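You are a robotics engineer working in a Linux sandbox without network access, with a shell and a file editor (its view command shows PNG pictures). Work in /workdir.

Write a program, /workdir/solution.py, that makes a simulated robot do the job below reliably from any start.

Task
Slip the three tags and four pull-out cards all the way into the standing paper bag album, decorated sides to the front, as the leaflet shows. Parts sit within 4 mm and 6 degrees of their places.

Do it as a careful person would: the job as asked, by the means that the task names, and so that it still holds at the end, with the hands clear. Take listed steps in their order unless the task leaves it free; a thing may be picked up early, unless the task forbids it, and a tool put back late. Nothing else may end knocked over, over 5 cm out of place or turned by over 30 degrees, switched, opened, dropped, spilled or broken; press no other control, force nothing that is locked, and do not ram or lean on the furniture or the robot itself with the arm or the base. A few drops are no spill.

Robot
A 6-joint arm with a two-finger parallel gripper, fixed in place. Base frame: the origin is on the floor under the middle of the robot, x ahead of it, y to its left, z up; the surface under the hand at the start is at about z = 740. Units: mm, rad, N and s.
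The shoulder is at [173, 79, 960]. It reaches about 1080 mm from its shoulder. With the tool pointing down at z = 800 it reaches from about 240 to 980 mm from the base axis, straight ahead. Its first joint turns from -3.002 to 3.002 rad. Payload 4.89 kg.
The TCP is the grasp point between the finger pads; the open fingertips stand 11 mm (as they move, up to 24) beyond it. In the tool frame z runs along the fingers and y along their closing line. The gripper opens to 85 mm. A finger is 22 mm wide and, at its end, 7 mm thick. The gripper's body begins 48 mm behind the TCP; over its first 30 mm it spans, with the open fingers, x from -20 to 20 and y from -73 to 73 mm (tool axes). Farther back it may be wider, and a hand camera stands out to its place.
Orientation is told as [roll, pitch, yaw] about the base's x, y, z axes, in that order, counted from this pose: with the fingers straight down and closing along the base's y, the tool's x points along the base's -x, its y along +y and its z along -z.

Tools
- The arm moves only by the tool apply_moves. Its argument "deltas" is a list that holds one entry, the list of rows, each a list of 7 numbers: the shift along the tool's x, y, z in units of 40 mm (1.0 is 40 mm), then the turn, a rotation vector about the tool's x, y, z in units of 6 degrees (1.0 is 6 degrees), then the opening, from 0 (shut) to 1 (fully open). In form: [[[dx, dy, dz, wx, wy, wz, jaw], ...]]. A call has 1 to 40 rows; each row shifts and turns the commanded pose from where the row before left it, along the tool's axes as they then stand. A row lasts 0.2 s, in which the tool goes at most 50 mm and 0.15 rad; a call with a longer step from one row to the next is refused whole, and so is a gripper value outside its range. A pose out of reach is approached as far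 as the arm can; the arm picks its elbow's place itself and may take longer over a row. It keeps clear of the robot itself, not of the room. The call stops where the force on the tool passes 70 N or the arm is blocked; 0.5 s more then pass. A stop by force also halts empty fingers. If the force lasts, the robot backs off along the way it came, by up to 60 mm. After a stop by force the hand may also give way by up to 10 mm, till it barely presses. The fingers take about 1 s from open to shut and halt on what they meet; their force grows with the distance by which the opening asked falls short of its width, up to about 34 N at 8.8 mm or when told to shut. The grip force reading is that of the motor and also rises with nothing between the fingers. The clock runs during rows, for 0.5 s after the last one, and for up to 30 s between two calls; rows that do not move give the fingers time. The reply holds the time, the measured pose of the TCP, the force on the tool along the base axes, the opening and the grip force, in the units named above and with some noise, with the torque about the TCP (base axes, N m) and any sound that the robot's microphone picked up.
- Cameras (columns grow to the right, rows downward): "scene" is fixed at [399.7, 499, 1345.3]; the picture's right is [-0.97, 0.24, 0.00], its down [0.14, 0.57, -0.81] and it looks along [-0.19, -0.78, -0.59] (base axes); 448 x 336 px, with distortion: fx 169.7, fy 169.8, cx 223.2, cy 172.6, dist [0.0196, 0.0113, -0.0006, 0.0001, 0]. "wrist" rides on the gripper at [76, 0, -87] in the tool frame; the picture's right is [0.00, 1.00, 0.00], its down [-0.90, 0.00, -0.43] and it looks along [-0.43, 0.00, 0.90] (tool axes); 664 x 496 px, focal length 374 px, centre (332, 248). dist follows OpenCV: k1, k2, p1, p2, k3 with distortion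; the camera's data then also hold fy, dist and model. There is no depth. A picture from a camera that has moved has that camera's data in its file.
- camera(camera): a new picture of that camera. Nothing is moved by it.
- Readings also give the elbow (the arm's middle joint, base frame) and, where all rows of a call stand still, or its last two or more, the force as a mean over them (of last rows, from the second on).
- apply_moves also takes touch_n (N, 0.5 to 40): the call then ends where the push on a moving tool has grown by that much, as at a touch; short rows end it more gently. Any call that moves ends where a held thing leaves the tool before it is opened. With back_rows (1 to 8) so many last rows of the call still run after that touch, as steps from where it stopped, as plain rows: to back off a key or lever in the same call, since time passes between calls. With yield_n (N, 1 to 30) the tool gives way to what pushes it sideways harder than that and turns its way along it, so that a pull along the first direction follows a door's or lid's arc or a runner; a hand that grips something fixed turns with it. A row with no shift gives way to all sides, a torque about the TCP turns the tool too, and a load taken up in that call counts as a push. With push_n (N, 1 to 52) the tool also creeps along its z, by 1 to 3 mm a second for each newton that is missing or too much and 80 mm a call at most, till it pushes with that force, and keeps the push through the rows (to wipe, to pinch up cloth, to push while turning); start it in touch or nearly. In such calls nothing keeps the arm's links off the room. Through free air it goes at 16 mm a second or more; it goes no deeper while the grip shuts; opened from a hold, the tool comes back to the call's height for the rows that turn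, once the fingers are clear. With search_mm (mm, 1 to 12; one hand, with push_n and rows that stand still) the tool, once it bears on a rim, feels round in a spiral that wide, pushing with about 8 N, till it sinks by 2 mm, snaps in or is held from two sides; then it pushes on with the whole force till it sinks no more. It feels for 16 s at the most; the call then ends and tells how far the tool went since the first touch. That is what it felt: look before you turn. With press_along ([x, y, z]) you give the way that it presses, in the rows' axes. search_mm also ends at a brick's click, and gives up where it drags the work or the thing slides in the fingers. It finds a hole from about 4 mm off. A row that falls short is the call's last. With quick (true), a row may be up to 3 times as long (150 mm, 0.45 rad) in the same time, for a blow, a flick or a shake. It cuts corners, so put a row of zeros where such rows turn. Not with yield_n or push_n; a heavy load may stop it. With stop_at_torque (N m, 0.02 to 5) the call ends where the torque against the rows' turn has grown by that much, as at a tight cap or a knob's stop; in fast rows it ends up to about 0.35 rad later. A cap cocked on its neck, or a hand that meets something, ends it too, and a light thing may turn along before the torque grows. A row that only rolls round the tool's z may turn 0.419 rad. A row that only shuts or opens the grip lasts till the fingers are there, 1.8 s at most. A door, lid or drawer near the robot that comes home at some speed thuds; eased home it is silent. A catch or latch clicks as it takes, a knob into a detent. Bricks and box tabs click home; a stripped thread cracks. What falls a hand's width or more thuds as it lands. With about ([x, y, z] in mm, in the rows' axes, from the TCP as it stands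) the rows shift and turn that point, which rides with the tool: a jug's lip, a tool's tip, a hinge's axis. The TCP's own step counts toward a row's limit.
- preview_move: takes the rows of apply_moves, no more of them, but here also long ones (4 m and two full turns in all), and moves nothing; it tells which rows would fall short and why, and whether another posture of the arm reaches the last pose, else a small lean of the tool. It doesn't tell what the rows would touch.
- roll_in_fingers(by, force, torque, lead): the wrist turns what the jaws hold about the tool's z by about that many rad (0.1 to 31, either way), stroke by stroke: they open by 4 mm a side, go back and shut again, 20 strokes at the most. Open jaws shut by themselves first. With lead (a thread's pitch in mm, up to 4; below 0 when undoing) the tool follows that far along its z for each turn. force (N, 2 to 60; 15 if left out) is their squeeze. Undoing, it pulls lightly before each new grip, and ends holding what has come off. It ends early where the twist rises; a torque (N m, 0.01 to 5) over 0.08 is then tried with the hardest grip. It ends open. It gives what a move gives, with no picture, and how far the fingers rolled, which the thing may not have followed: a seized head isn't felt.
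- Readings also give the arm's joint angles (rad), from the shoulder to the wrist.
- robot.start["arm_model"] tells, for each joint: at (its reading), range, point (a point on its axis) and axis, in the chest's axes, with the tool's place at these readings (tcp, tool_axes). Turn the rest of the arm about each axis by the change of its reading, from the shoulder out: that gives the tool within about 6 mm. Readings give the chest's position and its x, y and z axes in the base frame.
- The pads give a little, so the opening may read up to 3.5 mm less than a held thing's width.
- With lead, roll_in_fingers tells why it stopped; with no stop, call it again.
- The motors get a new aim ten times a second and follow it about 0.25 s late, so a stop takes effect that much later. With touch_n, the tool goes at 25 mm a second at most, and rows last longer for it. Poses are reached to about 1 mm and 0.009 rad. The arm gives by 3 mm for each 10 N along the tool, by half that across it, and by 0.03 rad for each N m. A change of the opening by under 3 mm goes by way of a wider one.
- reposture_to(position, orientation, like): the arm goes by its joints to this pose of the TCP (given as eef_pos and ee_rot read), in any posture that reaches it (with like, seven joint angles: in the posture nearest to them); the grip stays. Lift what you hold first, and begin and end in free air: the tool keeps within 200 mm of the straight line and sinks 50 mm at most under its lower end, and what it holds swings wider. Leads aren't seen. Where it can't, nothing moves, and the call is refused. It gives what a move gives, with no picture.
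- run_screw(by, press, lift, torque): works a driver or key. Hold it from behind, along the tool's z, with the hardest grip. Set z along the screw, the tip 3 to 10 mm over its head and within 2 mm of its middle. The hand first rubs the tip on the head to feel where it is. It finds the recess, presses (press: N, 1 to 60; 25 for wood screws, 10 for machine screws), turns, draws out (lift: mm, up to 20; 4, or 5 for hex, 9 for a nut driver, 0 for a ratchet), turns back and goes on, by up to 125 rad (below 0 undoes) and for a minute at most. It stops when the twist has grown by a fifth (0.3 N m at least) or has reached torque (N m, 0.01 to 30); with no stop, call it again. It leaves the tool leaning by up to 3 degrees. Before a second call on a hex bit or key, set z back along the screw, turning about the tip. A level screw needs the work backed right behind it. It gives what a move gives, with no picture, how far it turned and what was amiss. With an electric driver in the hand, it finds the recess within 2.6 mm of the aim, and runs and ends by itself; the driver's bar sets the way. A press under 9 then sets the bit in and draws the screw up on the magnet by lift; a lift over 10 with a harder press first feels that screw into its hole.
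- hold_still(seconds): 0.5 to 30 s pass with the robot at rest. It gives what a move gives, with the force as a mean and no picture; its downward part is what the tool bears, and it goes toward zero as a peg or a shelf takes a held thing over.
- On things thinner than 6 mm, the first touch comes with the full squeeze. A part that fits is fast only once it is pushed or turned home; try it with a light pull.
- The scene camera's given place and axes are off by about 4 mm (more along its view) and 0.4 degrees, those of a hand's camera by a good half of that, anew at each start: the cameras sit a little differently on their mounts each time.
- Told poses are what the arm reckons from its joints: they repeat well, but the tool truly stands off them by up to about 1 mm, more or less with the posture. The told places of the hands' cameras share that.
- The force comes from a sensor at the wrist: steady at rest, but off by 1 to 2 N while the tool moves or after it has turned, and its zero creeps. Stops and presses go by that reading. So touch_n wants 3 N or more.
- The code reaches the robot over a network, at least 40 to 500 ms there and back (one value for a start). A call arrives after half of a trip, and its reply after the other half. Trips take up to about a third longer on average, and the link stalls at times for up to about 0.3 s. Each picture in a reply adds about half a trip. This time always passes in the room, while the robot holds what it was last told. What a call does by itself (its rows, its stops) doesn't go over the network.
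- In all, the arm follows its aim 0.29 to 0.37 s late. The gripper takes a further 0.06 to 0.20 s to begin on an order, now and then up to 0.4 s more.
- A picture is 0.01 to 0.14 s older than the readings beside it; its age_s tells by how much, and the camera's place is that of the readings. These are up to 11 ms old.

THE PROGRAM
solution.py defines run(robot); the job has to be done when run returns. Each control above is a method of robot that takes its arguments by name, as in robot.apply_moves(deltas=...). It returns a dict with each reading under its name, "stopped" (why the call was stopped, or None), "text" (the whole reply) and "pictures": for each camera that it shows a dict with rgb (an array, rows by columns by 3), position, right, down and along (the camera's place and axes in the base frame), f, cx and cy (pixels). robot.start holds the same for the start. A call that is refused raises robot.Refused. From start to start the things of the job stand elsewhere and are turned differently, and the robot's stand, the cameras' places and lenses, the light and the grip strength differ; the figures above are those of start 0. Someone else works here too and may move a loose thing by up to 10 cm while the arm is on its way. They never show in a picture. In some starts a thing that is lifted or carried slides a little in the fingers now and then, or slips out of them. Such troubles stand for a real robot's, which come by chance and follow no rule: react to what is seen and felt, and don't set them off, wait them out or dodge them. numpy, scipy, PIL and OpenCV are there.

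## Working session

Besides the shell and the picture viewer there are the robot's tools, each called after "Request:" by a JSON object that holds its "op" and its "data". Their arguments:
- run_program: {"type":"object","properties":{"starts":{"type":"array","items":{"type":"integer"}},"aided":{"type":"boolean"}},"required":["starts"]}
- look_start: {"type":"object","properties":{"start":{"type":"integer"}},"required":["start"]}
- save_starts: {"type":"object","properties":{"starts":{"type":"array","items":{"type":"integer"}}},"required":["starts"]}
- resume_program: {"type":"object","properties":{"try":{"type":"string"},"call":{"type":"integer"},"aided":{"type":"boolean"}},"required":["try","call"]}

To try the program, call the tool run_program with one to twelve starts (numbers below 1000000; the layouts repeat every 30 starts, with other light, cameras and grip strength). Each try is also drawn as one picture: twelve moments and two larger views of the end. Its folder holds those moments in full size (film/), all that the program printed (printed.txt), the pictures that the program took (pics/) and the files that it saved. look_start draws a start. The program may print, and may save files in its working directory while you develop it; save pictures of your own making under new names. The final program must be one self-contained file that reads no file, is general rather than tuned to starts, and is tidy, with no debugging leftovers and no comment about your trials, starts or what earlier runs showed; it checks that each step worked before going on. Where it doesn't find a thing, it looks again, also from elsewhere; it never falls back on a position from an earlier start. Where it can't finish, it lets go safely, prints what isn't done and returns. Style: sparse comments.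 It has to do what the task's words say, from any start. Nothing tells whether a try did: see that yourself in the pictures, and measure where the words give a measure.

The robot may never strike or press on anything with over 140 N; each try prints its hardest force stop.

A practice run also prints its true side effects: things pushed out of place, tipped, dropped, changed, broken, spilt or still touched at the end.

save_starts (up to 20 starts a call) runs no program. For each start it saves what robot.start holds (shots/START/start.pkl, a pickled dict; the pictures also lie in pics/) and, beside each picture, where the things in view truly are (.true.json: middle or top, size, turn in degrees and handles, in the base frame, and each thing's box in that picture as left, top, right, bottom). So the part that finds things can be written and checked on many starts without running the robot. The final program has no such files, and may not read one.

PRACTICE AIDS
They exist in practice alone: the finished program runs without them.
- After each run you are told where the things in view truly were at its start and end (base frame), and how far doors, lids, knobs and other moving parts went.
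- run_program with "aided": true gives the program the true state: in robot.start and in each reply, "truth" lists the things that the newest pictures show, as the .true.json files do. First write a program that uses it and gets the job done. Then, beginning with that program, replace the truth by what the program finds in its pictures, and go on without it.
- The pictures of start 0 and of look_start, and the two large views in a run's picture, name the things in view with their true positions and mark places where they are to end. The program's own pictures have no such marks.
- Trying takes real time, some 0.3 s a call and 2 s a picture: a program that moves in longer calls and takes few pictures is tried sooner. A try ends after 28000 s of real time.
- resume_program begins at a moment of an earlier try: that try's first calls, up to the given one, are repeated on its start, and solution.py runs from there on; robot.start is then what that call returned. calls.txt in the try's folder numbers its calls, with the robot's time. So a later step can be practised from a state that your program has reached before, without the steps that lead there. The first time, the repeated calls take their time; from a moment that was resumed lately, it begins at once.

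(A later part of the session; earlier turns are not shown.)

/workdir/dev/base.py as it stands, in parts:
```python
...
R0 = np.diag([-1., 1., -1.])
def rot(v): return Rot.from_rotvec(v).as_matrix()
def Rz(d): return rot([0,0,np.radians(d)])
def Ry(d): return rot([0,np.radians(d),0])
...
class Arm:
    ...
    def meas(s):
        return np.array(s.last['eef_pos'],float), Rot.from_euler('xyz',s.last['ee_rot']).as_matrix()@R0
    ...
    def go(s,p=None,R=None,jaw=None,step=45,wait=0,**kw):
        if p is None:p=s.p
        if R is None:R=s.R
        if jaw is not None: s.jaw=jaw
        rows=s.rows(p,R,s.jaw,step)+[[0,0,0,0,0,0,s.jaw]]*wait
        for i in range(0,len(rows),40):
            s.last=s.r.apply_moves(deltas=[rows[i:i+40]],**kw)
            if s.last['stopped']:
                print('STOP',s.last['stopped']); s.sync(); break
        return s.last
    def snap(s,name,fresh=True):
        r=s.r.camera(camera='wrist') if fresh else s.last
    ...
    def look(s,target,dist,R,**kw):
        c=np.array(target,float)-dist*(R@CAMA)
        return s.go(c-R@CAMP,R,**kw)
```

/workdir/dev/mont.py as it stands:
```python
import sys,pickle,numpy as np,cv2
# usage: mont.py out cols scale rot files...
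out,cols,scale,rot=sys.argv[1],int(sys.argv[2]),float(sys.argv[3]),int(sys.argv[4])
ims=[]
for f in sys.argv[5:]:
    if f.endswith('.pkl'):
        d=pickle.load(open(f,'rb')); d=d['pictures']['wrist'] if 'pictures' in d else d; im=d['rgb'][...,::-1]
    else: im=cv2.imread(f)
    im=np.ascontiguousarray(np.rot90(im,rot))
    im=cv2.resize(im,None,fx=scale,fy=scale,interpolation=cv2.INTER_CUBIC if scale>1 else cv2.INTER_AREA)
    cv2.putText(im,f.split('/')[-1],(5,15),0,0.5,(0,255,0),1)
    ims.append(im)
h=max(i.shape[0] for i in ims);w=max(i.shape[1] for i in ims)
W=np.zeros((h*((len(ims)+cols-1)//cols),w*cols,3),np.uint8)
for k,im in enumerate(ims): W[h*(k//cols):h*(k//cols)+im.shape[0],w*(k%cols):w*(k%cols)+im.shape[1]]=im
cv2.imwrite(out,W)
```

View /tmp/m.png

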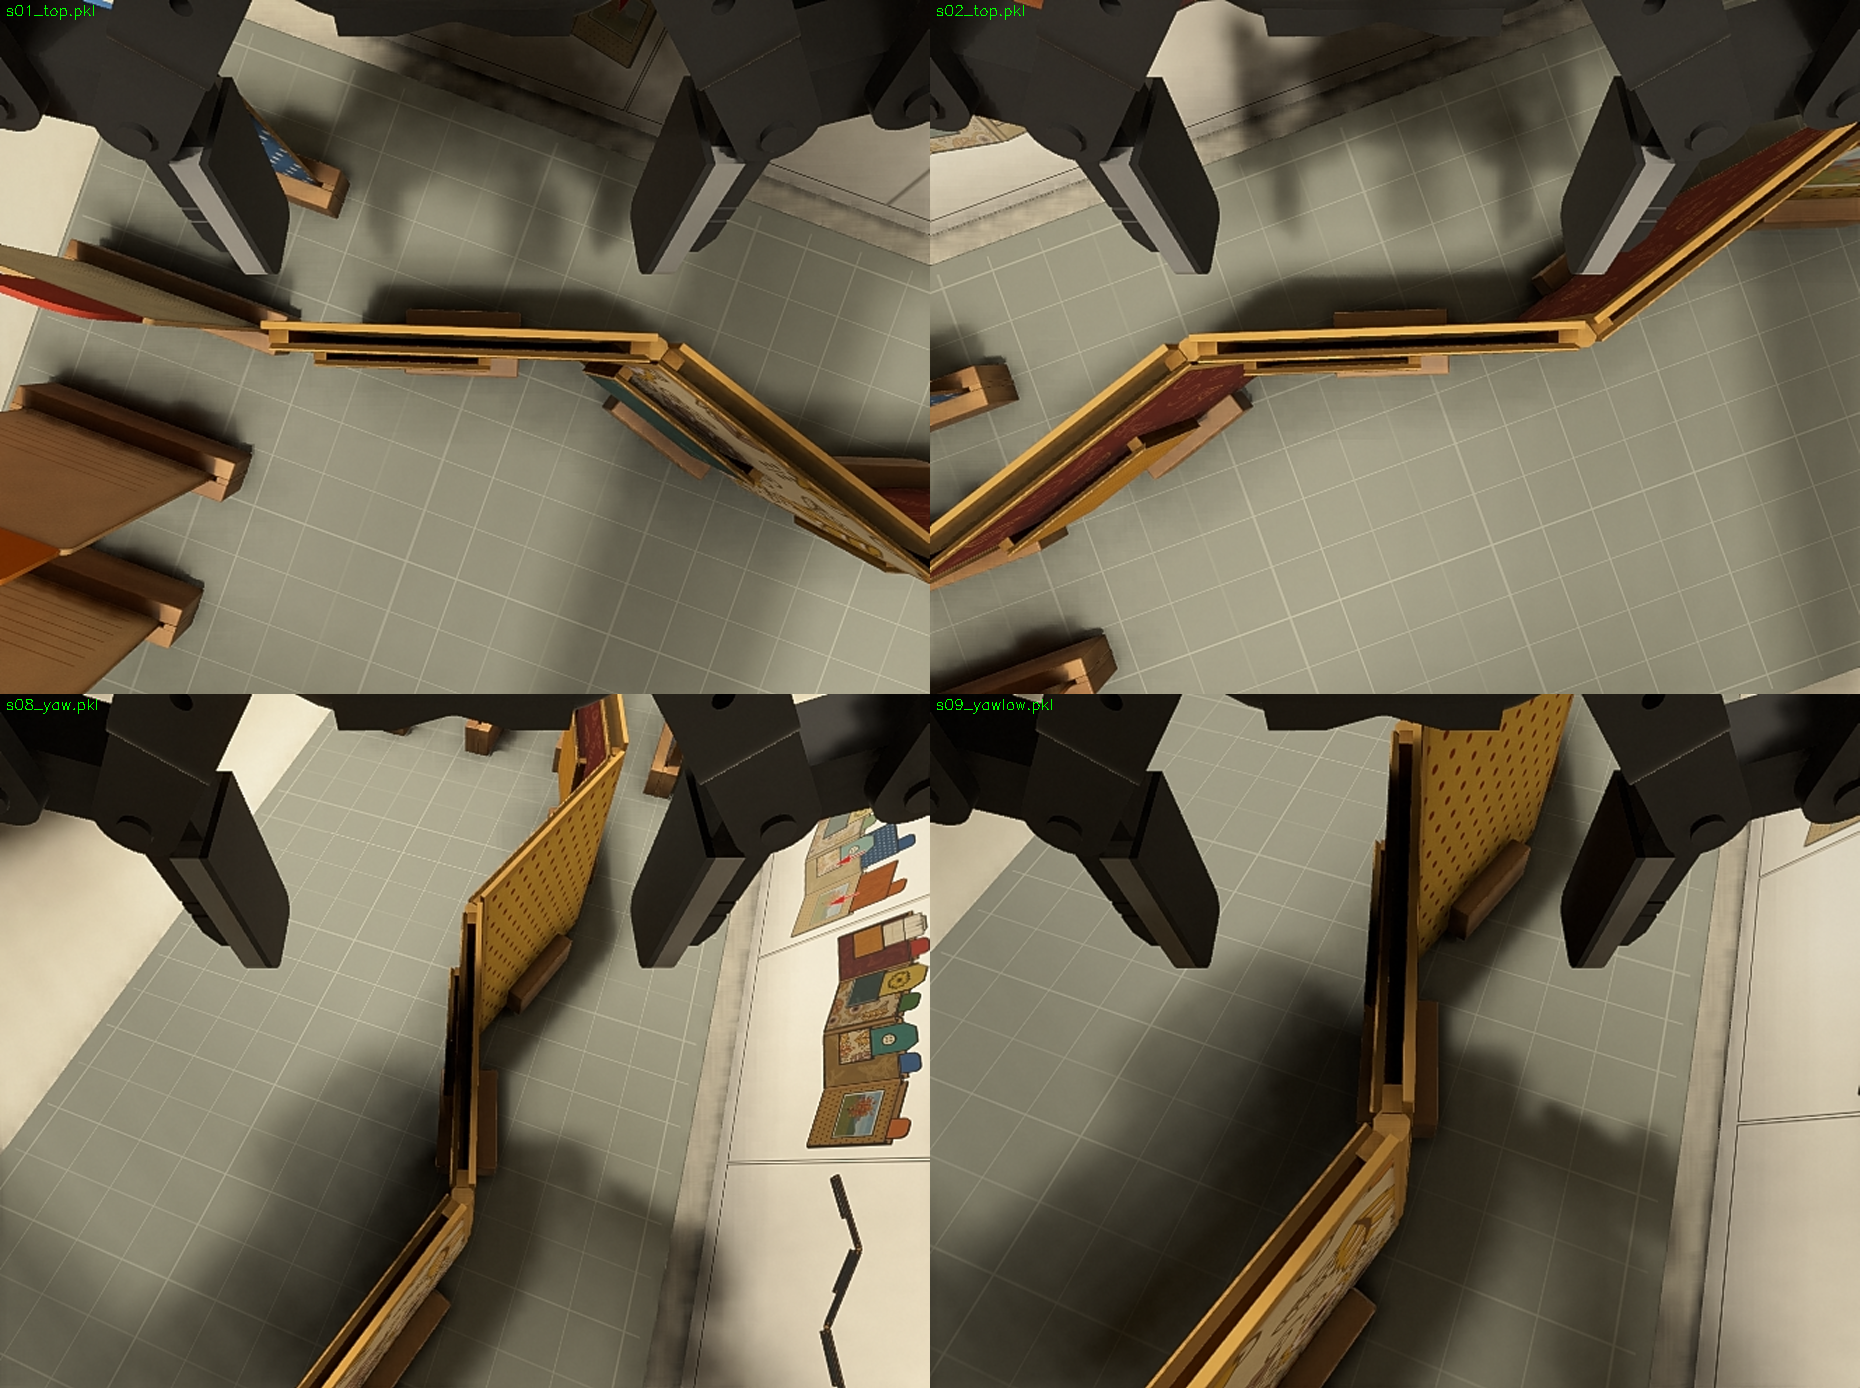

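```bash
cd /workdir; cat > /tmp/a.py <<'EOF'
import sys; sys.path.insert(0,'dev')
from base import *
import glob
def f(d):
    p=np.array(d['eef_pos']);R=Rot.from_euler('xyz',d['ee_rot']).as_matrix()@R0
    w=d['pictures']['wrist']
    return np.round(R.T@(w['position']-p),1),np.round(R.T@w['along'],3),np.round(R.T@w['right'],3),w['f'],w['cx'],w['cy']
for s in range(34):
    d=pickle.load(open(f'shots/{s}/start.pkl','rb'))
    print(s,*f(d))
for n in sorted(glob.glob('runs/005_start29/*.pkl'))[:20]:
    d=pickle.load(open(n,'rb'));print(n[-16:],*f(d),d['eef_pos'],d['ee_rot'],d['force'],d['wrist_torque'])
EOF
python3 /tmp/a.py; python3 dev/mont.py /tmp/m.png 6 0.5 2 $(for i in $(seq 0 29); do echo shots/$i/start.pkl; done)
```

```text
0 [ 75.3   0.2 -87.3] [-0.431  0.001  0.902] [ 0.001  1.    -0.   ] 374.5 332.0 248.0
1 [ 75.4   0.  -87.6] [-0.429 -0.002  0.903] [-0.002  1.     0.002] 374.5 332.0 248.0
2 [ 75.9  -0.1 -87.4] [-0.431 -0.     0.902] [0.001 1.    0.   ] 374.5 332.0 248.0
3 [ 75.7   0.2 -87.6] [-0.43   0.001  0.903] [0.001 1.    0.   ] 374.5 332.0 248.0
4 [ 75.5  -0.5 -87.5] [-0.429 -0.     0.903] [-0.002  1.    -0.001] 374.5 332.0 248.0
5 [ 75.4  -0.1 -87.5] [-0.43   0.001  0.903] [ 0.     1.    -0.001] 374.5 332.0 248.0
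6 [ 75.4  -0.3 -87.5] [-0.431  0.001  0.902] [ 0.     1.    -0.001] 374.5 332.0 248.0
7 [ 75.3   0.  -87.5] [-0.43  -0.     0.903] [-0.  1. -0.] 374.5 332.0 248.0
8 [ 75.5  -0.3 -87.6] [-0.43   0.     0.903] [0.001 1.    0.   ] 374.5 332.0 248.0
9 [ 75.9  -0.  -87.6] [-0.43   0.001  0.903] [-0.001  1.    -0.002] 374.5 332.0 248.0
10 [ 75.5  -0.5 -87.6] [-0.43  -0.     0.903] [-0.001  1.    -0.   ] 374.5 332.0 248.0
11 [ 75.8   0.  -87.1] [-0.43   0.002  0.903] [ 0.001  1.    -0.002] 374.5 332.0 248.0
12 [ 74.3  -0.3 -84.4] [-0.431  0.002  0.902] [-0.001  1.    -0.002] 374.5 332.0 248.0
13 [ 75.8  -0.5 -87.5] [-0.431  0.001  0.902] [-0.     1.    -0.001] 374.5 332.0 248.0
14 [ 76.   -0.3 -87.4] [-0.43  -0.001  0.903] [-0.001  1.     0.   ] 374.5 332.0 248.0
15 [ 75.8  -0.1 -87.6] [-0.43   0.001  0.903] [ 0.     1.    -0.001] 374.5 332.0 248.0
16 [ 75.4   0.1 -87.5] [-0.428  0.     0.904] [0.001 1.    0.   ] 374.5 332.0 248.0
17 [ 75.4   0.2 -87.5] [-0.429 -0.001  0.903] [-0.002  1.     0.001] 374.5 332.0 248.0
18 [ 75.8  -0.  -87.6] [-0.43   0.     0.903] [-0.002  1.    -0.001] 374.5 332.0 248.0
19 [ 75.6   0.1 -87.6] [-0.429 -0.     0.903] [0.002 1.    0.002] 374.5 332.0 248.0
20 [ 75.6   0.1 -87.4] [-0.429 -0.001  0.903] [-0.001  1.     0.   ] 374.5 332.0 248.0
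21 [ 75.7  -0.  -87.6] [-0.43   0.     0.903] [-0.001  1.    -0.   ] 374.5 332.0 248.0
22 [ 75.7  -0.  -87.3] [-0.429  0.     0.903] [ 0.  1. -0.] 374.5 332.0 248.0
23 [ 75.8   0.1 -87.6] [-0.43   0.001  0.903] [ 0.002  1.    -0.   ] 374.5 332.0 248.0
24 [ 75.9   0.2 -87.5] [-0.43  -0.002  0.903] [-0.001  1.     0.001] 374.5 332.0 248.0
25 [ 75.7  -0.1 -87.3] [-0.43   0.001  0.903] [ 0.001  1.    -0.   ] 374.5 332.0 248.0
26 [ 75.8  -0.3 -87.3] [-0.431 -0.001  0.902] [0.    1.    0.001] 374.5 332.0 248.0
27 [ 75.9  -0.4 -87.3] [-0.431  0.001  0.902] [ 0.     1.    -0.001] 374.5 332.0 248.0
28 [ 75.6  -0.1 -87.5] [-0.43   0.001  0.903] [-0.001  1.    -0.002] 374.5 332.0 248.0
29 [ 75.7   0.1 -87.3] [-0.43  -0.     0.903] [0.001 1.    0.001] 374.5 332.0 248.0
30 [ 75.7   0.  -87.5] [-0.429 -0.001  0.903] [-0.     1.     0.001] 374.5 332.0 248.0
31 [ 75.5   0.2 -87.3] [-0.431  0.     0.902] [-0.002  1.    -0.001] 374.5 332.0 248.0
32 [ 75.6   0.  -87.5] [-0.43   0.001  0.903] [ 0.001  1.    -0.001] 374.5 332.0 248.0
33 [ 76.2   0.4 -87.4] [-0.432 -0.001  0.902] [-0.001  1.     0.   ] 374.5 332.0 248.0
t29/s00_over.pkl [ 75.4   0.  -87.4] [-0.43  -0.     0.903] [0.001 1.    0.001] 374.5 332.0 248.0 [599.7, -70.0, 1050.4] [0.0, 0.0, 0.0] [-0.3, -0.2, -0.1] [0.03, -0.03, 0.01]
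rt29/s01_top.pkl [ 75.6  -0.1 -87. ] [-0.43  -0.     0.903] [0.001 1.    0.   ] 374.5 332.0 248.0 [712.1, 88.7, 887.8] [0.0, 0.445, 0.347] [0.4, 0.3, -2.0] [-0.08, 0.14, -0.01]
rt29/s02_top.pkl [ 75.5   0.1 -87.5] [-0.429 -0.002  0.903] [0.001 1.    0.002] 374.5 332.0 248.0 [711.8, -30.7, 887.7] [0.002, 0.445, -0.348] [-0.5, -0.4, 0.3] [-0.01, -0.04, -0.11]
rt29/s03_top.pkl [ 75.6  -0.2 -87.6] [-0.429 -0.001  0.903] [0.001 1.    0.001] 374.5 332.0 248.0 [712.0, -109.1, 888.2] [0.004, 0.445, 0.349] [0.4, 0.3, -2.1] [-0.08, 0.16, -0.02]
rt29/s04_top.pkl [ 75.7  -0.1 -87.4] [-0.429  0.     0.903] [0.001 1.    0.   ] 374.5 332.0 248.0 [711.7, -229.2, 888.1] [-0.004, 0.443, -0.351] [-1.0, -0.2, 0.6] [-0.03, -0.13, -0.11]
t29/s05_side.pkl [ 75.8   0.2 -87.7] [-0.43   0.     0.903] [0.001 1.    0.   ] 374.5 332.0 248.0 [650.3, -228.6, 1000.2] [0.004, -0.002, 1.571] [2.4, 2.4, -5.1] [-0.2, 0.27, 0.07]
rt29/s06_yaw.pkl [ 76.2  -0.1 -87.4] [-0.43   0.001  0.903] [ 0.001  1.    -0.   ] 374.5 332.0 248.0 [682.6, -218.2, 930.2] [0.0, -0.005, 1.225] [1.6, 1.9, -3.8] [-0.16, 0.15, 0.07]
9/s07_yawlow.pkl [ 75.9  -0.2 -87.6] [-0.429  0.001  0.903] [ 0.001  1.    -0.001] 374.5 332.0 248.0 [682.6, -217.6, 860.2] [-0.002, 0.0, 1.225] [1.5, 2.0, -3.8] [-0.16, 0.16, 0.08]
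rt29/s08_yaw.pkl [ 75.9  -0.2 -87.5] [-0.43   0.001  0.903] [ 0.     1.    -0.001] 374.5 332.0 248.0 [682.8, -119.6, 930.1] [0.0, 0.0, 1.918] [2.3, 2.8, -5.9] [-0.23, 0.21, 0.11]
9/s09_yawlow.pkl [ 75.8  -0.1 -87.5] [-0.43   0.001  0.903] [ 0.001  1.    -0.001] 374.5 332.0 248.0 [682.5, -120.3, 860.1] [0.0, 0.0, 1.917] [2.3, 2.9, -5.6] [-0.25, 0.22, 0.11]
rt29/s10_yaw.pkl [ 75.8  -0.  -87.5] [-0.43   0.     0.903] [0.001 1.    0.001] 374.5 332.0 248.0 [682.4, -19.7, 930.5] [0.002, 0.002, 1.22] [1.7, 2.0, -4.2] [-0.15, 0.17, 0.07]
9/s11_yawlow.pkl [ 75.6  -0.2 -87.4] [-0.43   0.     0.903] [0.001 1.    0.   ] 374.5 332.0 248.0 [682.8, -19.9, 860.2] [0.002, 0.002, 1.22] [1.3, 2.0, -3.7] [-0.15, 0.12, 0.09]
rt29/s12_yaw.pkl [ 75.7  -0.1 -87.1] [-0.43   0.001  0.903] [ 0.     1.    -0.001] 374.5 332.0 248.0 [682.7, 78.2, 930.6] [0.005, 0.0, 1.922] [2.5, 2.5, -5.7] [-0.19, 0.24, 0.1]
9/s13_yawlow.pkl [ 75.7  -0.3 -87.7] [-0.429  0.001  0.903] [ 0.001  1.    -0.001] 374.5 332.0 248.0 [682.7, 78.3, 860.4] [0.0, -0.002, 1.921] [2.2, 2.8, -5.6] [-0.24, 0.21, 0.13]
t29/s14_side.pkl [ 75.8  -0.1 -87.6] [-0.43   0.001  0.903] [ 0.002  1.    -0.   ] 374.5 332.0 248.0 [670.6, 79.4, 957.1] [0.0, 0.0, 2.969] [3.1, 3.7, -7.3] [-0.33, 0.31, 0.11]
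rt29/s15_yaw.pkl [ 75.8   0.4 -87.6] [-0.43   0.001  0.903] [ 0.002  1.    -0.001] 374.5 332.0 248.0 [670.7, 79.8, 955.1] [0.0, 0.0, 2.969] [2.8, 3.4, -7.3] [-0.28, 0.28, 0.13]
9/s16_yawlow.pkl [ 76.    0.1 -87.5] [-0.43   0.002  0.903] [ 0.002  1.    -0.001] 374.5 332.0 248.0 [670.0, 79.3, 885.2] [0.007, 0.0, 2.968] [2.8, 3.2, -6.0] [-0.29, 0.25, 0.13]
rt29/s17_yaw.pkl [ 75.9  -0.5 -87.3] [-0.429  0.001  0.903] [ 0.002  1.    -0.001] 374.5 332.0 248.0 [585.3, 128.2, 955.0] [0.005, 0.005, 2.272] [2.8, 3.0, -6.1] [-0.23, 0.28, 0.11]
9/s18_yawlow.pkl [ 76.2  -0.3 -87.5] [-0.429  0.001  0.903] [ 0.002  1.    -0.001] 374.5 332.0 248.0 [584.2, 128.0, 885.0] [0.005, 0.005, 2.272] [2.5, 3.2, -6.2] [-0.28, 0.24, 0.13]
rt29/s19_yaw.pkl [ 75.8   0.1 -87.6] [-0.43   0.001  0.903] [ 0.001  1.    -0.001] 374.5 332.0 248.0 [498.4, 177.7, 954.3] [0.005, 0.0, 2.969] [3.0, 3.3, -7.0] [-0.27, 0.3, 0.14]
```

View /tmp/m.png

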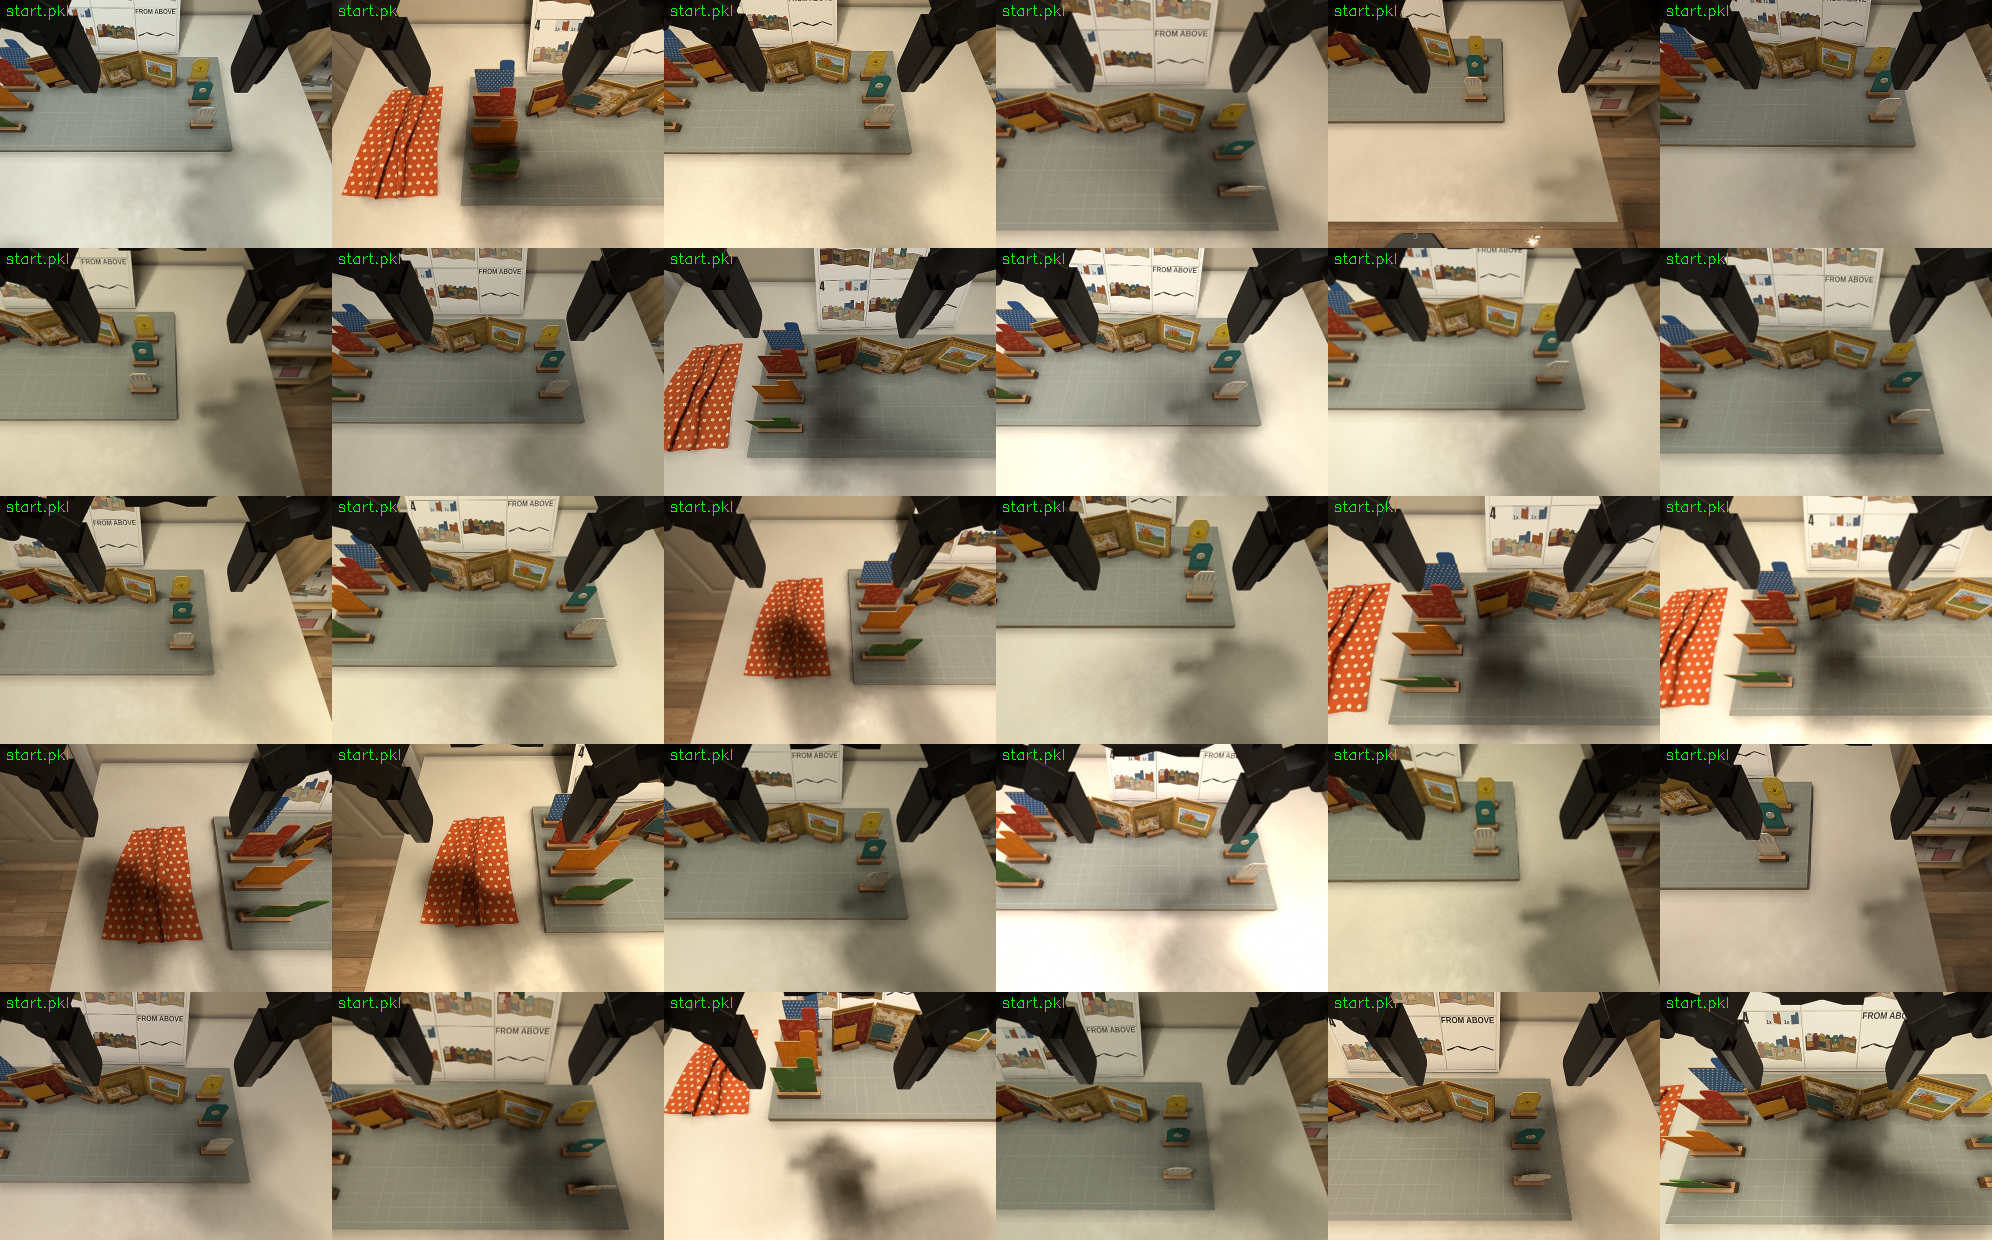

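```bash
cd /workdir; python3 -c "
import pickle,glob
for n in sorted(glob.glob('runs/005_start29/*.pkl'))[13:]:
    d=pickle.load(open(n,'rb'));print(n,d['eef_pos'],d['ee_rot'],d['time'])
d=pickle.load(open('runs/005_start29/s14_side.pkl','rb'));print(d['text'])
"; sed -n 40,60p runs/005_start29/calls.txt; cat runs/005_start29/pics/003_wrist.json
```

```text
runs/005_start29/s13_yawlow.pkl [682.7, 78.3, 860.4] [0.0, -0.002, 1.921] 58.9
runs/005_start29/s14_side.pkl [670.6, 79.4, 957.1] [0.0, 0.0, 2.969] 65.1
runs/005_start29/s15_yaw.pkl [670.7, 79.8, 955.1] [0.0, 0.0, 2.969] 68.3
runs/005_start29/s16_yawlow.pkl [670.0, 79.3, 885.2] [0.007, 0.0, 2.968] 71.7
runs/005_start29/s17_yaw.pkl [585.3, 128.2, 955.0] [0.005, 0.005, 2.272] 77.2
runs/005_start29/s18_yawlow.pkl [584.2, 128.0, 885.0] [0.005, 0.005, 2.272] 80.6
runs/005_start29/s19_yaw.pkl [498.4, 177.7, 954.3] [0.005, 0.0, 2.969] 86.0
runs/005_start29/s20_yawlow.pkl [497.8, 177.7, 885.1] [0.005, 0.0, 2.969] 89.5
runs/005_start29/s21_yaw.pkl [413.1, 226.5, 954.7] [0.0, 0.0, 2.274] 94.9
runs/005_start29/s22_yawlow.pkl [412.5, 226.2, 884.9] [0.0, 0.0, 2.274] 98.4
runs/005_start29/s23_front.pkl [499.5, 225.5, 988.1] [0.014, -0.019, -3.019] 105.8
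runs/005_start29/s24_front.pkl [509.0, 277.2, 1000.4] [-0.307, -0.078, 2.873] 109.6
runs/005_start29/s25_front.pkl [524.6, 384.8, 1022.4] [-0.101, -0.024, 3.129] 113.2
runs/005_start29/s26_front.pkl [531.3, 437.1, 1033.0] [-0.405, -0.122, 2.745] 117.0
runs/005_start29/s27_tag.pkl [537.1, 585.1, 1087.1] [-0.214, 0.3, 2.927] 123.1
runs/005_start29/s28_tag.pkl [594.8, 567.4, 1131.9] [-0.214, 0.3, 2.927] 126.6
runs/005_start29/s29_tag.pkl [652.7, 548.6, 1177.7] [-0.214, 0.3, 2.927] 130.0
runs/005_start29/s30_tag.pkl [690.7, 544.7, 1166.9] [-0.21, -0.04, 3.0] 134.2
runs/005_start29/s31_tagtop.pkl [616.3, 565.9, 1121.4] [-0.426, 1.06, 2.611] 140.2
runs/005_start29/s32_tagtop.pkl [557.5, 584.8, 1076.2] [-0.431, 1.06, 2.611] 143.6
runs/005_start29/s33_tagtop.pkl [501.1, 602.7, 1031.3] [-0.431, 1.059, 2.609] 147.0
runs/005_start29/s34_cardtop.pkl [413.4, 123.2, 1009.7] [-0.309, 0.85, 2.749] 155.3
runs/005_start29/s35_cardtop.pkl [473.6, 107.7, 1037.6] [-0.309, 0.85, 2.749] 158.7
runs/005_start29/s36_cardtop.pkl [533.3, 92.5, 1064.6] [-0.309, 0.85, 2.749] 162.1
runs/005_start29/s37_cardtop.pkl [593.4, 76.9, 1092.7] [-0.309, 0.85, 2.749] 165.7
runs/005_start29/s38_card.pkl [647.6, 62.7, 1138.4] [-0.237, 0.499, 2.841] 170.6
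runs/005_start29/s39_card.pkl [570.4, 89.7, 1074.8] [-0.316, 0.834, 2.723] 176.3
runs/005_start29/s40_card.pkl [543.1, 107.7, 1014.6] [-0.316, 0.834, 2.722] 179.8
runs/005_start29/s41_card.pkl [516.1, 125.5, 955.1] [-0.316, 0.834, 2.723] 183.2
time: 65.1
eef_pos: [670.6, 79.4, 957.1]
ee_rot: [0.0, 0.0, 2.969]
force: [3.1, 3.7, -7.3]
mean force: [3.02, 3.75, -7.22]
wrist_torque: [-0.33, 0.31, 0.11]
opening: 85.1
grip_force: 0.1
joint angles: [-0.091, 0.344, 0.0, 1.649, 1.995, 1.571, -3.06]
elbow: [204.0, -6.1, 1360.0]
joints allow a turn about the tool's z of: [6.109, 0.0]
chest position: [-0.1, 0.1, 960.1]
chest axes: [[1.0, 0.0, 0.0], [0.0, 1.0, 0.0], [0.0, 0.0, 1.0]]
40 53.9 s apply_moves
41 55.4 s apply_moves
42 55.8 s camera
43 57.4 s apply_moves
44 58.9 s apply_moves
45 59.3 s camera
46 60.9 s apply_moves
47 63.6 s apply_moves
48 65.1 s apply_moves
49 65.4 s camera
50 66.8 s apply_moves
51 68.3 s apply_moves
52 68.6 s camera
53 70.2 s apply_moves
54 71.7 s apply_moves
55 72.1 s camera
56 73.7 s apply_moves
57 75.7 s apply_moves
58 77.2 s apply_moves
59 77.5 s camera
60 79.2 s apply_moves
{"position": [524.3, -70.0, 1137.8], "right": [-0.001, 1.0, -0.0006], "down": [0.9029, 0.0011, 0.4299], "along": [0.4299, -0.0002, -0.9029], "f": 374.5, "cx": 332.0, "cy": 248.0, "age_s": 0.094}
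```

```bash
cd /workdir; python3 - <<'EOF'
s=open('dev/base.py').read()
s=s.replace("""        return s.last
    def snap""","""        pm,Rm=s.meas()
        if np.linalg.norm(pm-s.p)>6 or Rot.from_matrix(Rm.T@s.R).magnitude()>0.05:
            print('OFF',s.p,s.last['text']); raise RuntimeError('off')
        return s.last
    def shot(s,n):
        r=s.r.camera(camera='wrist'); d=dict(s.last); d['pictures']=r['pictures']; d['truth']=r.get('truth'); d['cmd']=(s.p.copy(),s.R.copy()); pickle.dump(d,open(f's{s.n:02d}_{n}.pkl','wb')); s.n+=1
        return d
    def snap""")
open('dev/base.py','w').write(s)
EOF
cat dev/base.py > solution.py; cat >> solution.py <<'EOF'
def run(robot):
    a=Arm(robot); shot=a.shot
    a.go([600,-70,1050],R0,wait=2); shot('over')
    ys=[78,-20,-120,-218]; ang=[18,-18,18,-18]
    for sg in (-1,):
        a.go([650,-70,1000],Rz(90*sg)@R0,wait=2); shot('side')
        for y,an in list(zip(ys,ang))[::-sg]:
            R=Rz(90*sg+an)@R0
            a.go([683,y,930],R,wait=2); shot('yaw')
            a.go([683,y,865],R,wait=2); shot('yawlow')
            a.go([683,y,930],R)
    a.go([600,-70,1000],R0)
    for y,an in zip([50,-20,-120,-190],[18,-10,10,-18]):
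        R=Rz(an)@Ry(-40)@R0
        a.look([680,y,830],160,R,wait=2); shot('front')
    a.go([600,-200,1000],R0)
    for x in (684,609,533):
        a.look([x,-335,835],190,Ry(-20)@R0,wait=2); shot('tag')
    a.look([533,-335,815],190,Ry(-40)@R0,wait=2); shot('tag')
    a.go([470,-335,950],R0)
    for x in (533,609,684):
        a.look([x,-335,862],135,Ry(25.5)@R0,wait=2); shot('tagtop')
    a.go([600,-200,1000],R0);a.go([600,205,1000],R0)
    for x in (729,661,593,525):
        a.look([x,205,888],135,Ry(25.5)@R0,wait=2); shot('cardtop')
    a.go([450,205,950],R0)
    a.look([525,205,830],190,Ry(-35)@R0,wait=2); shot('card')
    a.go([450,205,950],R0)
    for x in (593,661,729):
        a.look([x,205,865],190,Ry(-15)@R0,wait=2); shot('card')
EOF
```

```text
(no output)
```

Request:
{"op": "run_program", "data": {"starts": [29], "aided": true}}

```text
start 29: the program ran to its end; ended at 101 s after 69 calls; force stops 0; side effects: none; picture: runs/006_start29/film.png
truly, at the start (base frame, mm): floral pull-out middle [661.0, 205.0, 823.0], turned -90.0 degrees; fern pull-out middle [525.0, 205.0, 823.0], turned -90.0 degrees; dotted pull-out middle [729.0, 205.0, 823.0], turned -90.0 degrees; striped pull-out middle [593.0, 205.0, 823.0], turned -90.0 degrees; lace bookmark middle [533.0, -335.0, 810.0], turned -90.0 degrees; daisy bookmark middle [683.0, -335.0, 810.0], turned -90.0 degrees; button bookmark middle [609.0, -335.0, 810.0], turned -90.0 degrees; zigzag bag album middle [683.0, -70.0, 816.0], turned -90.0 degrees; pocket project board middle [630.0, -70.0, 759.0], turned -90.0 degrees; album pocket leaflet middle [910.0, -23.0, 873.0], turned -90.0 degrees
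truly, at the end (base frame, mm): floral pull-out middle [661.0, 205.0, 823.0], turned -90.0 degrees; fern pull-out middle [525.0, 205.0, 823.0], turned -90.0 degrees; dotted pull-out middle [729.0, 205.0, 823.0], turned -90.0 degrees; striped pull-out middle [593.0, 205.0, 823.0], turned -90.0 degrees; lace bookmark middle [533.0, -335.0, 810.0], turned -90.0 degrees; button bookmark middle [609.0, -335.0, 810.0], turned -90.0 degrees; zigzag bag album middle [683.0, -70.0, 816.0], turned -90.0 degrees; cloth middle [624.0, 433.0, 746.0], its own corners [[486.0, 535.0, 743.0], [485.0, 328.0, 745.0], [775.0, 353.0, 741.0], [762.0, 491.0, 741.0]], 59% lying open; album pocket leaflet middle [910.0, -23.0, 873.0], turned -90.0 degrees; pocket project board middle [630.0, -70.0, 759.0], turned -90.0 degrees
```

```bash
cd /workdir/runs/006_start29; ls *.pkl | tr '\n' ' '; cat printed.txt; python3 /workdir/dev/mont.py /tmp/m.png 3 1 2 s00*.pkl s10*.pkl s14*.pkl s17*.pkl s18*pkl s22*pkl s25*pkl s27*pkl s03*pkl
```

```text
s00_over.pkl s01_side.pkl s02_yaw.pkl s03_yawlow.pkl s04_yaw.pkl s05_yawlow.pkl s06_yaw.pkl s07_yawlow.pkl s08_yaw.pkl s09_yawlow.pkl s10_front.pkl s11_front.pkl s12_front.pkl s13_front.pkl s14_tag.pkl s15_tag.pkl s16_tag.pkl s17_tag.pkl s18_tagtop.pkl s19_tagtop.pkl s20_tagtop.pkl s21_cardtop.pkl s22_cardtop.pkl s23_cardtop.pkl s24_cardtop.pkl s25_card.pkl s26_card.pkl s27_card.pkl s28_card.pkl 
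```

View /tmp/m.png

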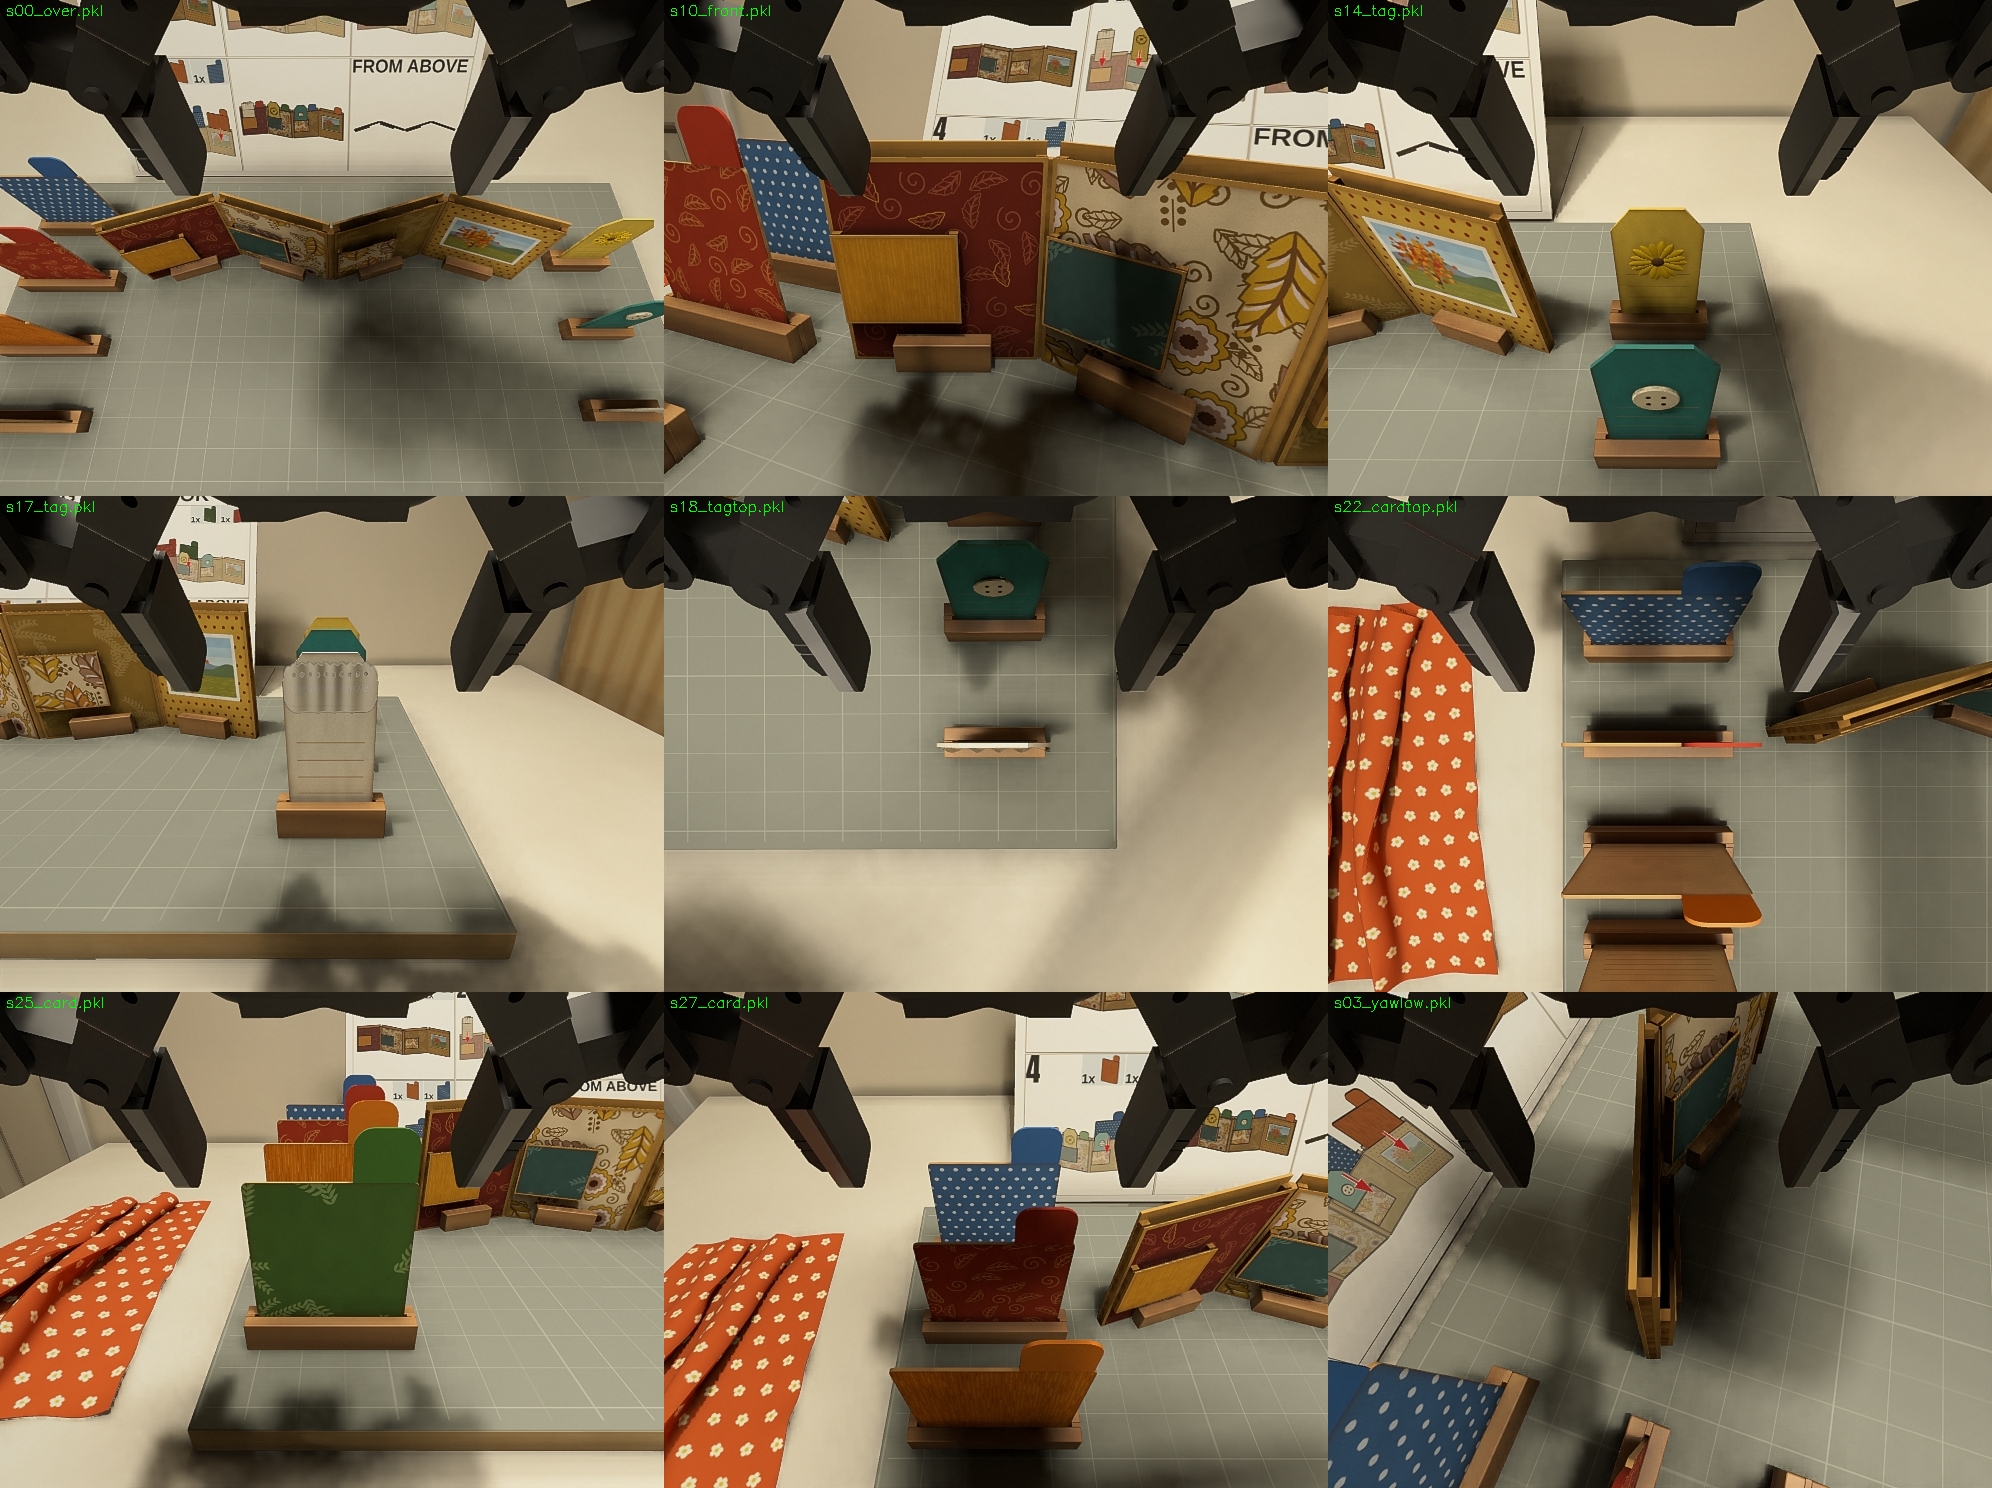

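```bash
cd /workdir; cat > dev/geo.py <<'EOF'
import sys; sys.path.insert(0,'/workdir/dev')
from base import *
import glob
from scipy.ndimage import map_coordinates, gaussian_filter
from scipy.optimize import least_squares
class V:
    def __init__(s,fn):
        d=pickle.load(open(fn,'rb')); s.d=d; w=d['pictures']['wrist']; s.rgb=w['rgb']; s.fn=fn
        s.p0=np.array(w['position']); M=np.array([w['right'],w['down'],w['along']]).T
        u,_,vt=np.linalg.svd(M); s.R0=u@vt; s.p=s.p0.copy(); s.R=s.R0.copy(); s.f=w['f']; s.c=np.array([w['cx'],w['cy']])-0.5
    def mount(s,m): s.p=s.p0+s.R0@m[:3]; s.R=s.R0@rot(m[3:6])
    def proj(s,P):
        q=(np.asarray(P,float)-s.p)@s.R
        return q[...,:2]/np.maximum(q[...,2:],1e-3)*s.f+s.c
    def rect(s,o,eu,ev,ur,vr,res):
        u=np.arange(ur[0],ur[1],res); v=np.arange(vr[1],vr[0],-res)
        P=np.array(o,float)+u[None,:,None]*np.array(eu,float)+v[:,None,None]*np.array(ev,float)
        q=s.proj(P).astype(np.float32)
        return cv2.remap(s.rgb,q[...,0],q[...,1],cv2.INTER_CUBIC)
def axes(im,ur,vr,res,step=10,lines=False):
    im=cv2.copyMakeBorder(im,0,22,36,0,cv2.BORDER_CONSTANT,value=(255,255,255))
    H=im.shape[0]-22
    sub=1 if res<0.3 else step/2
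    for u in np.arange(np.ceil(ur[0]/sub)*sub,ur[1],sub):
        x=int(round((u-ur[0])/res))+36; big=abs(u/step-round(u/step))<1e-6
        cv2.line(im,(x,H),(x,H+(8 if big else 3)),(0,0,0))
        if big:
            cv2.putText(im,f'{u:g}',(x-10,H+19),0,0.4,(0,0,0))
            if lines: im[:H:6,x]=(0,255,255)
    for v in np.arange(np.ceil(vr[0]/sub)*sub,vr[1],sub):
        y=int(round((vr[1]-v)/res)); big=abs(v/step-round(v/step))<1e-6
        cv2.line(im,(36-(8 if big else 3),y),(35,y),(0,0,0))
        if big:
            cv2.putText(im,f'{v:g}',(0,y+4),0,0.4,(0,0,0))
            if lines and y<H: im[y,36::6]=(0,255,255)
    return im
def save(fn,ims,cols=1):
    h=max(i.shape[0] for i in ims);w=max(i.shape[1] for i in ims)
    W=np.zeros((h*((len(ims)+cols-1)//cols),w*cols,3),np.uint8)
    for k,im in enumerate(ims): W[h*(k//cols):h*(k//cols)+im.shape[0],w*(k%cols):w*(k%cols)+im.shape[1]]=im
    cv2.imwrite(fn,W[...,::-1])
EOF
cat > /tmp/a.py <<'EOF'
import sys; sys.path.insert(0,'/workdir/dev')
from geo import *
ims=[]
for n in ['s00_over','s18_tagtop']:
    v=V(f'runs/006_start29/{n}.pkl')
    ur,vr=(-370,370),(-185,185)
    ims.append(axes(v.rect([630,-70,758],[0,-1,0],[1,0,0],ur,vr,0.5),ur,vr,0.5,50))
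save('/tmp/m.png',ims)
EOF
python3 /tmp/a.py
```

```text
(no output)
```

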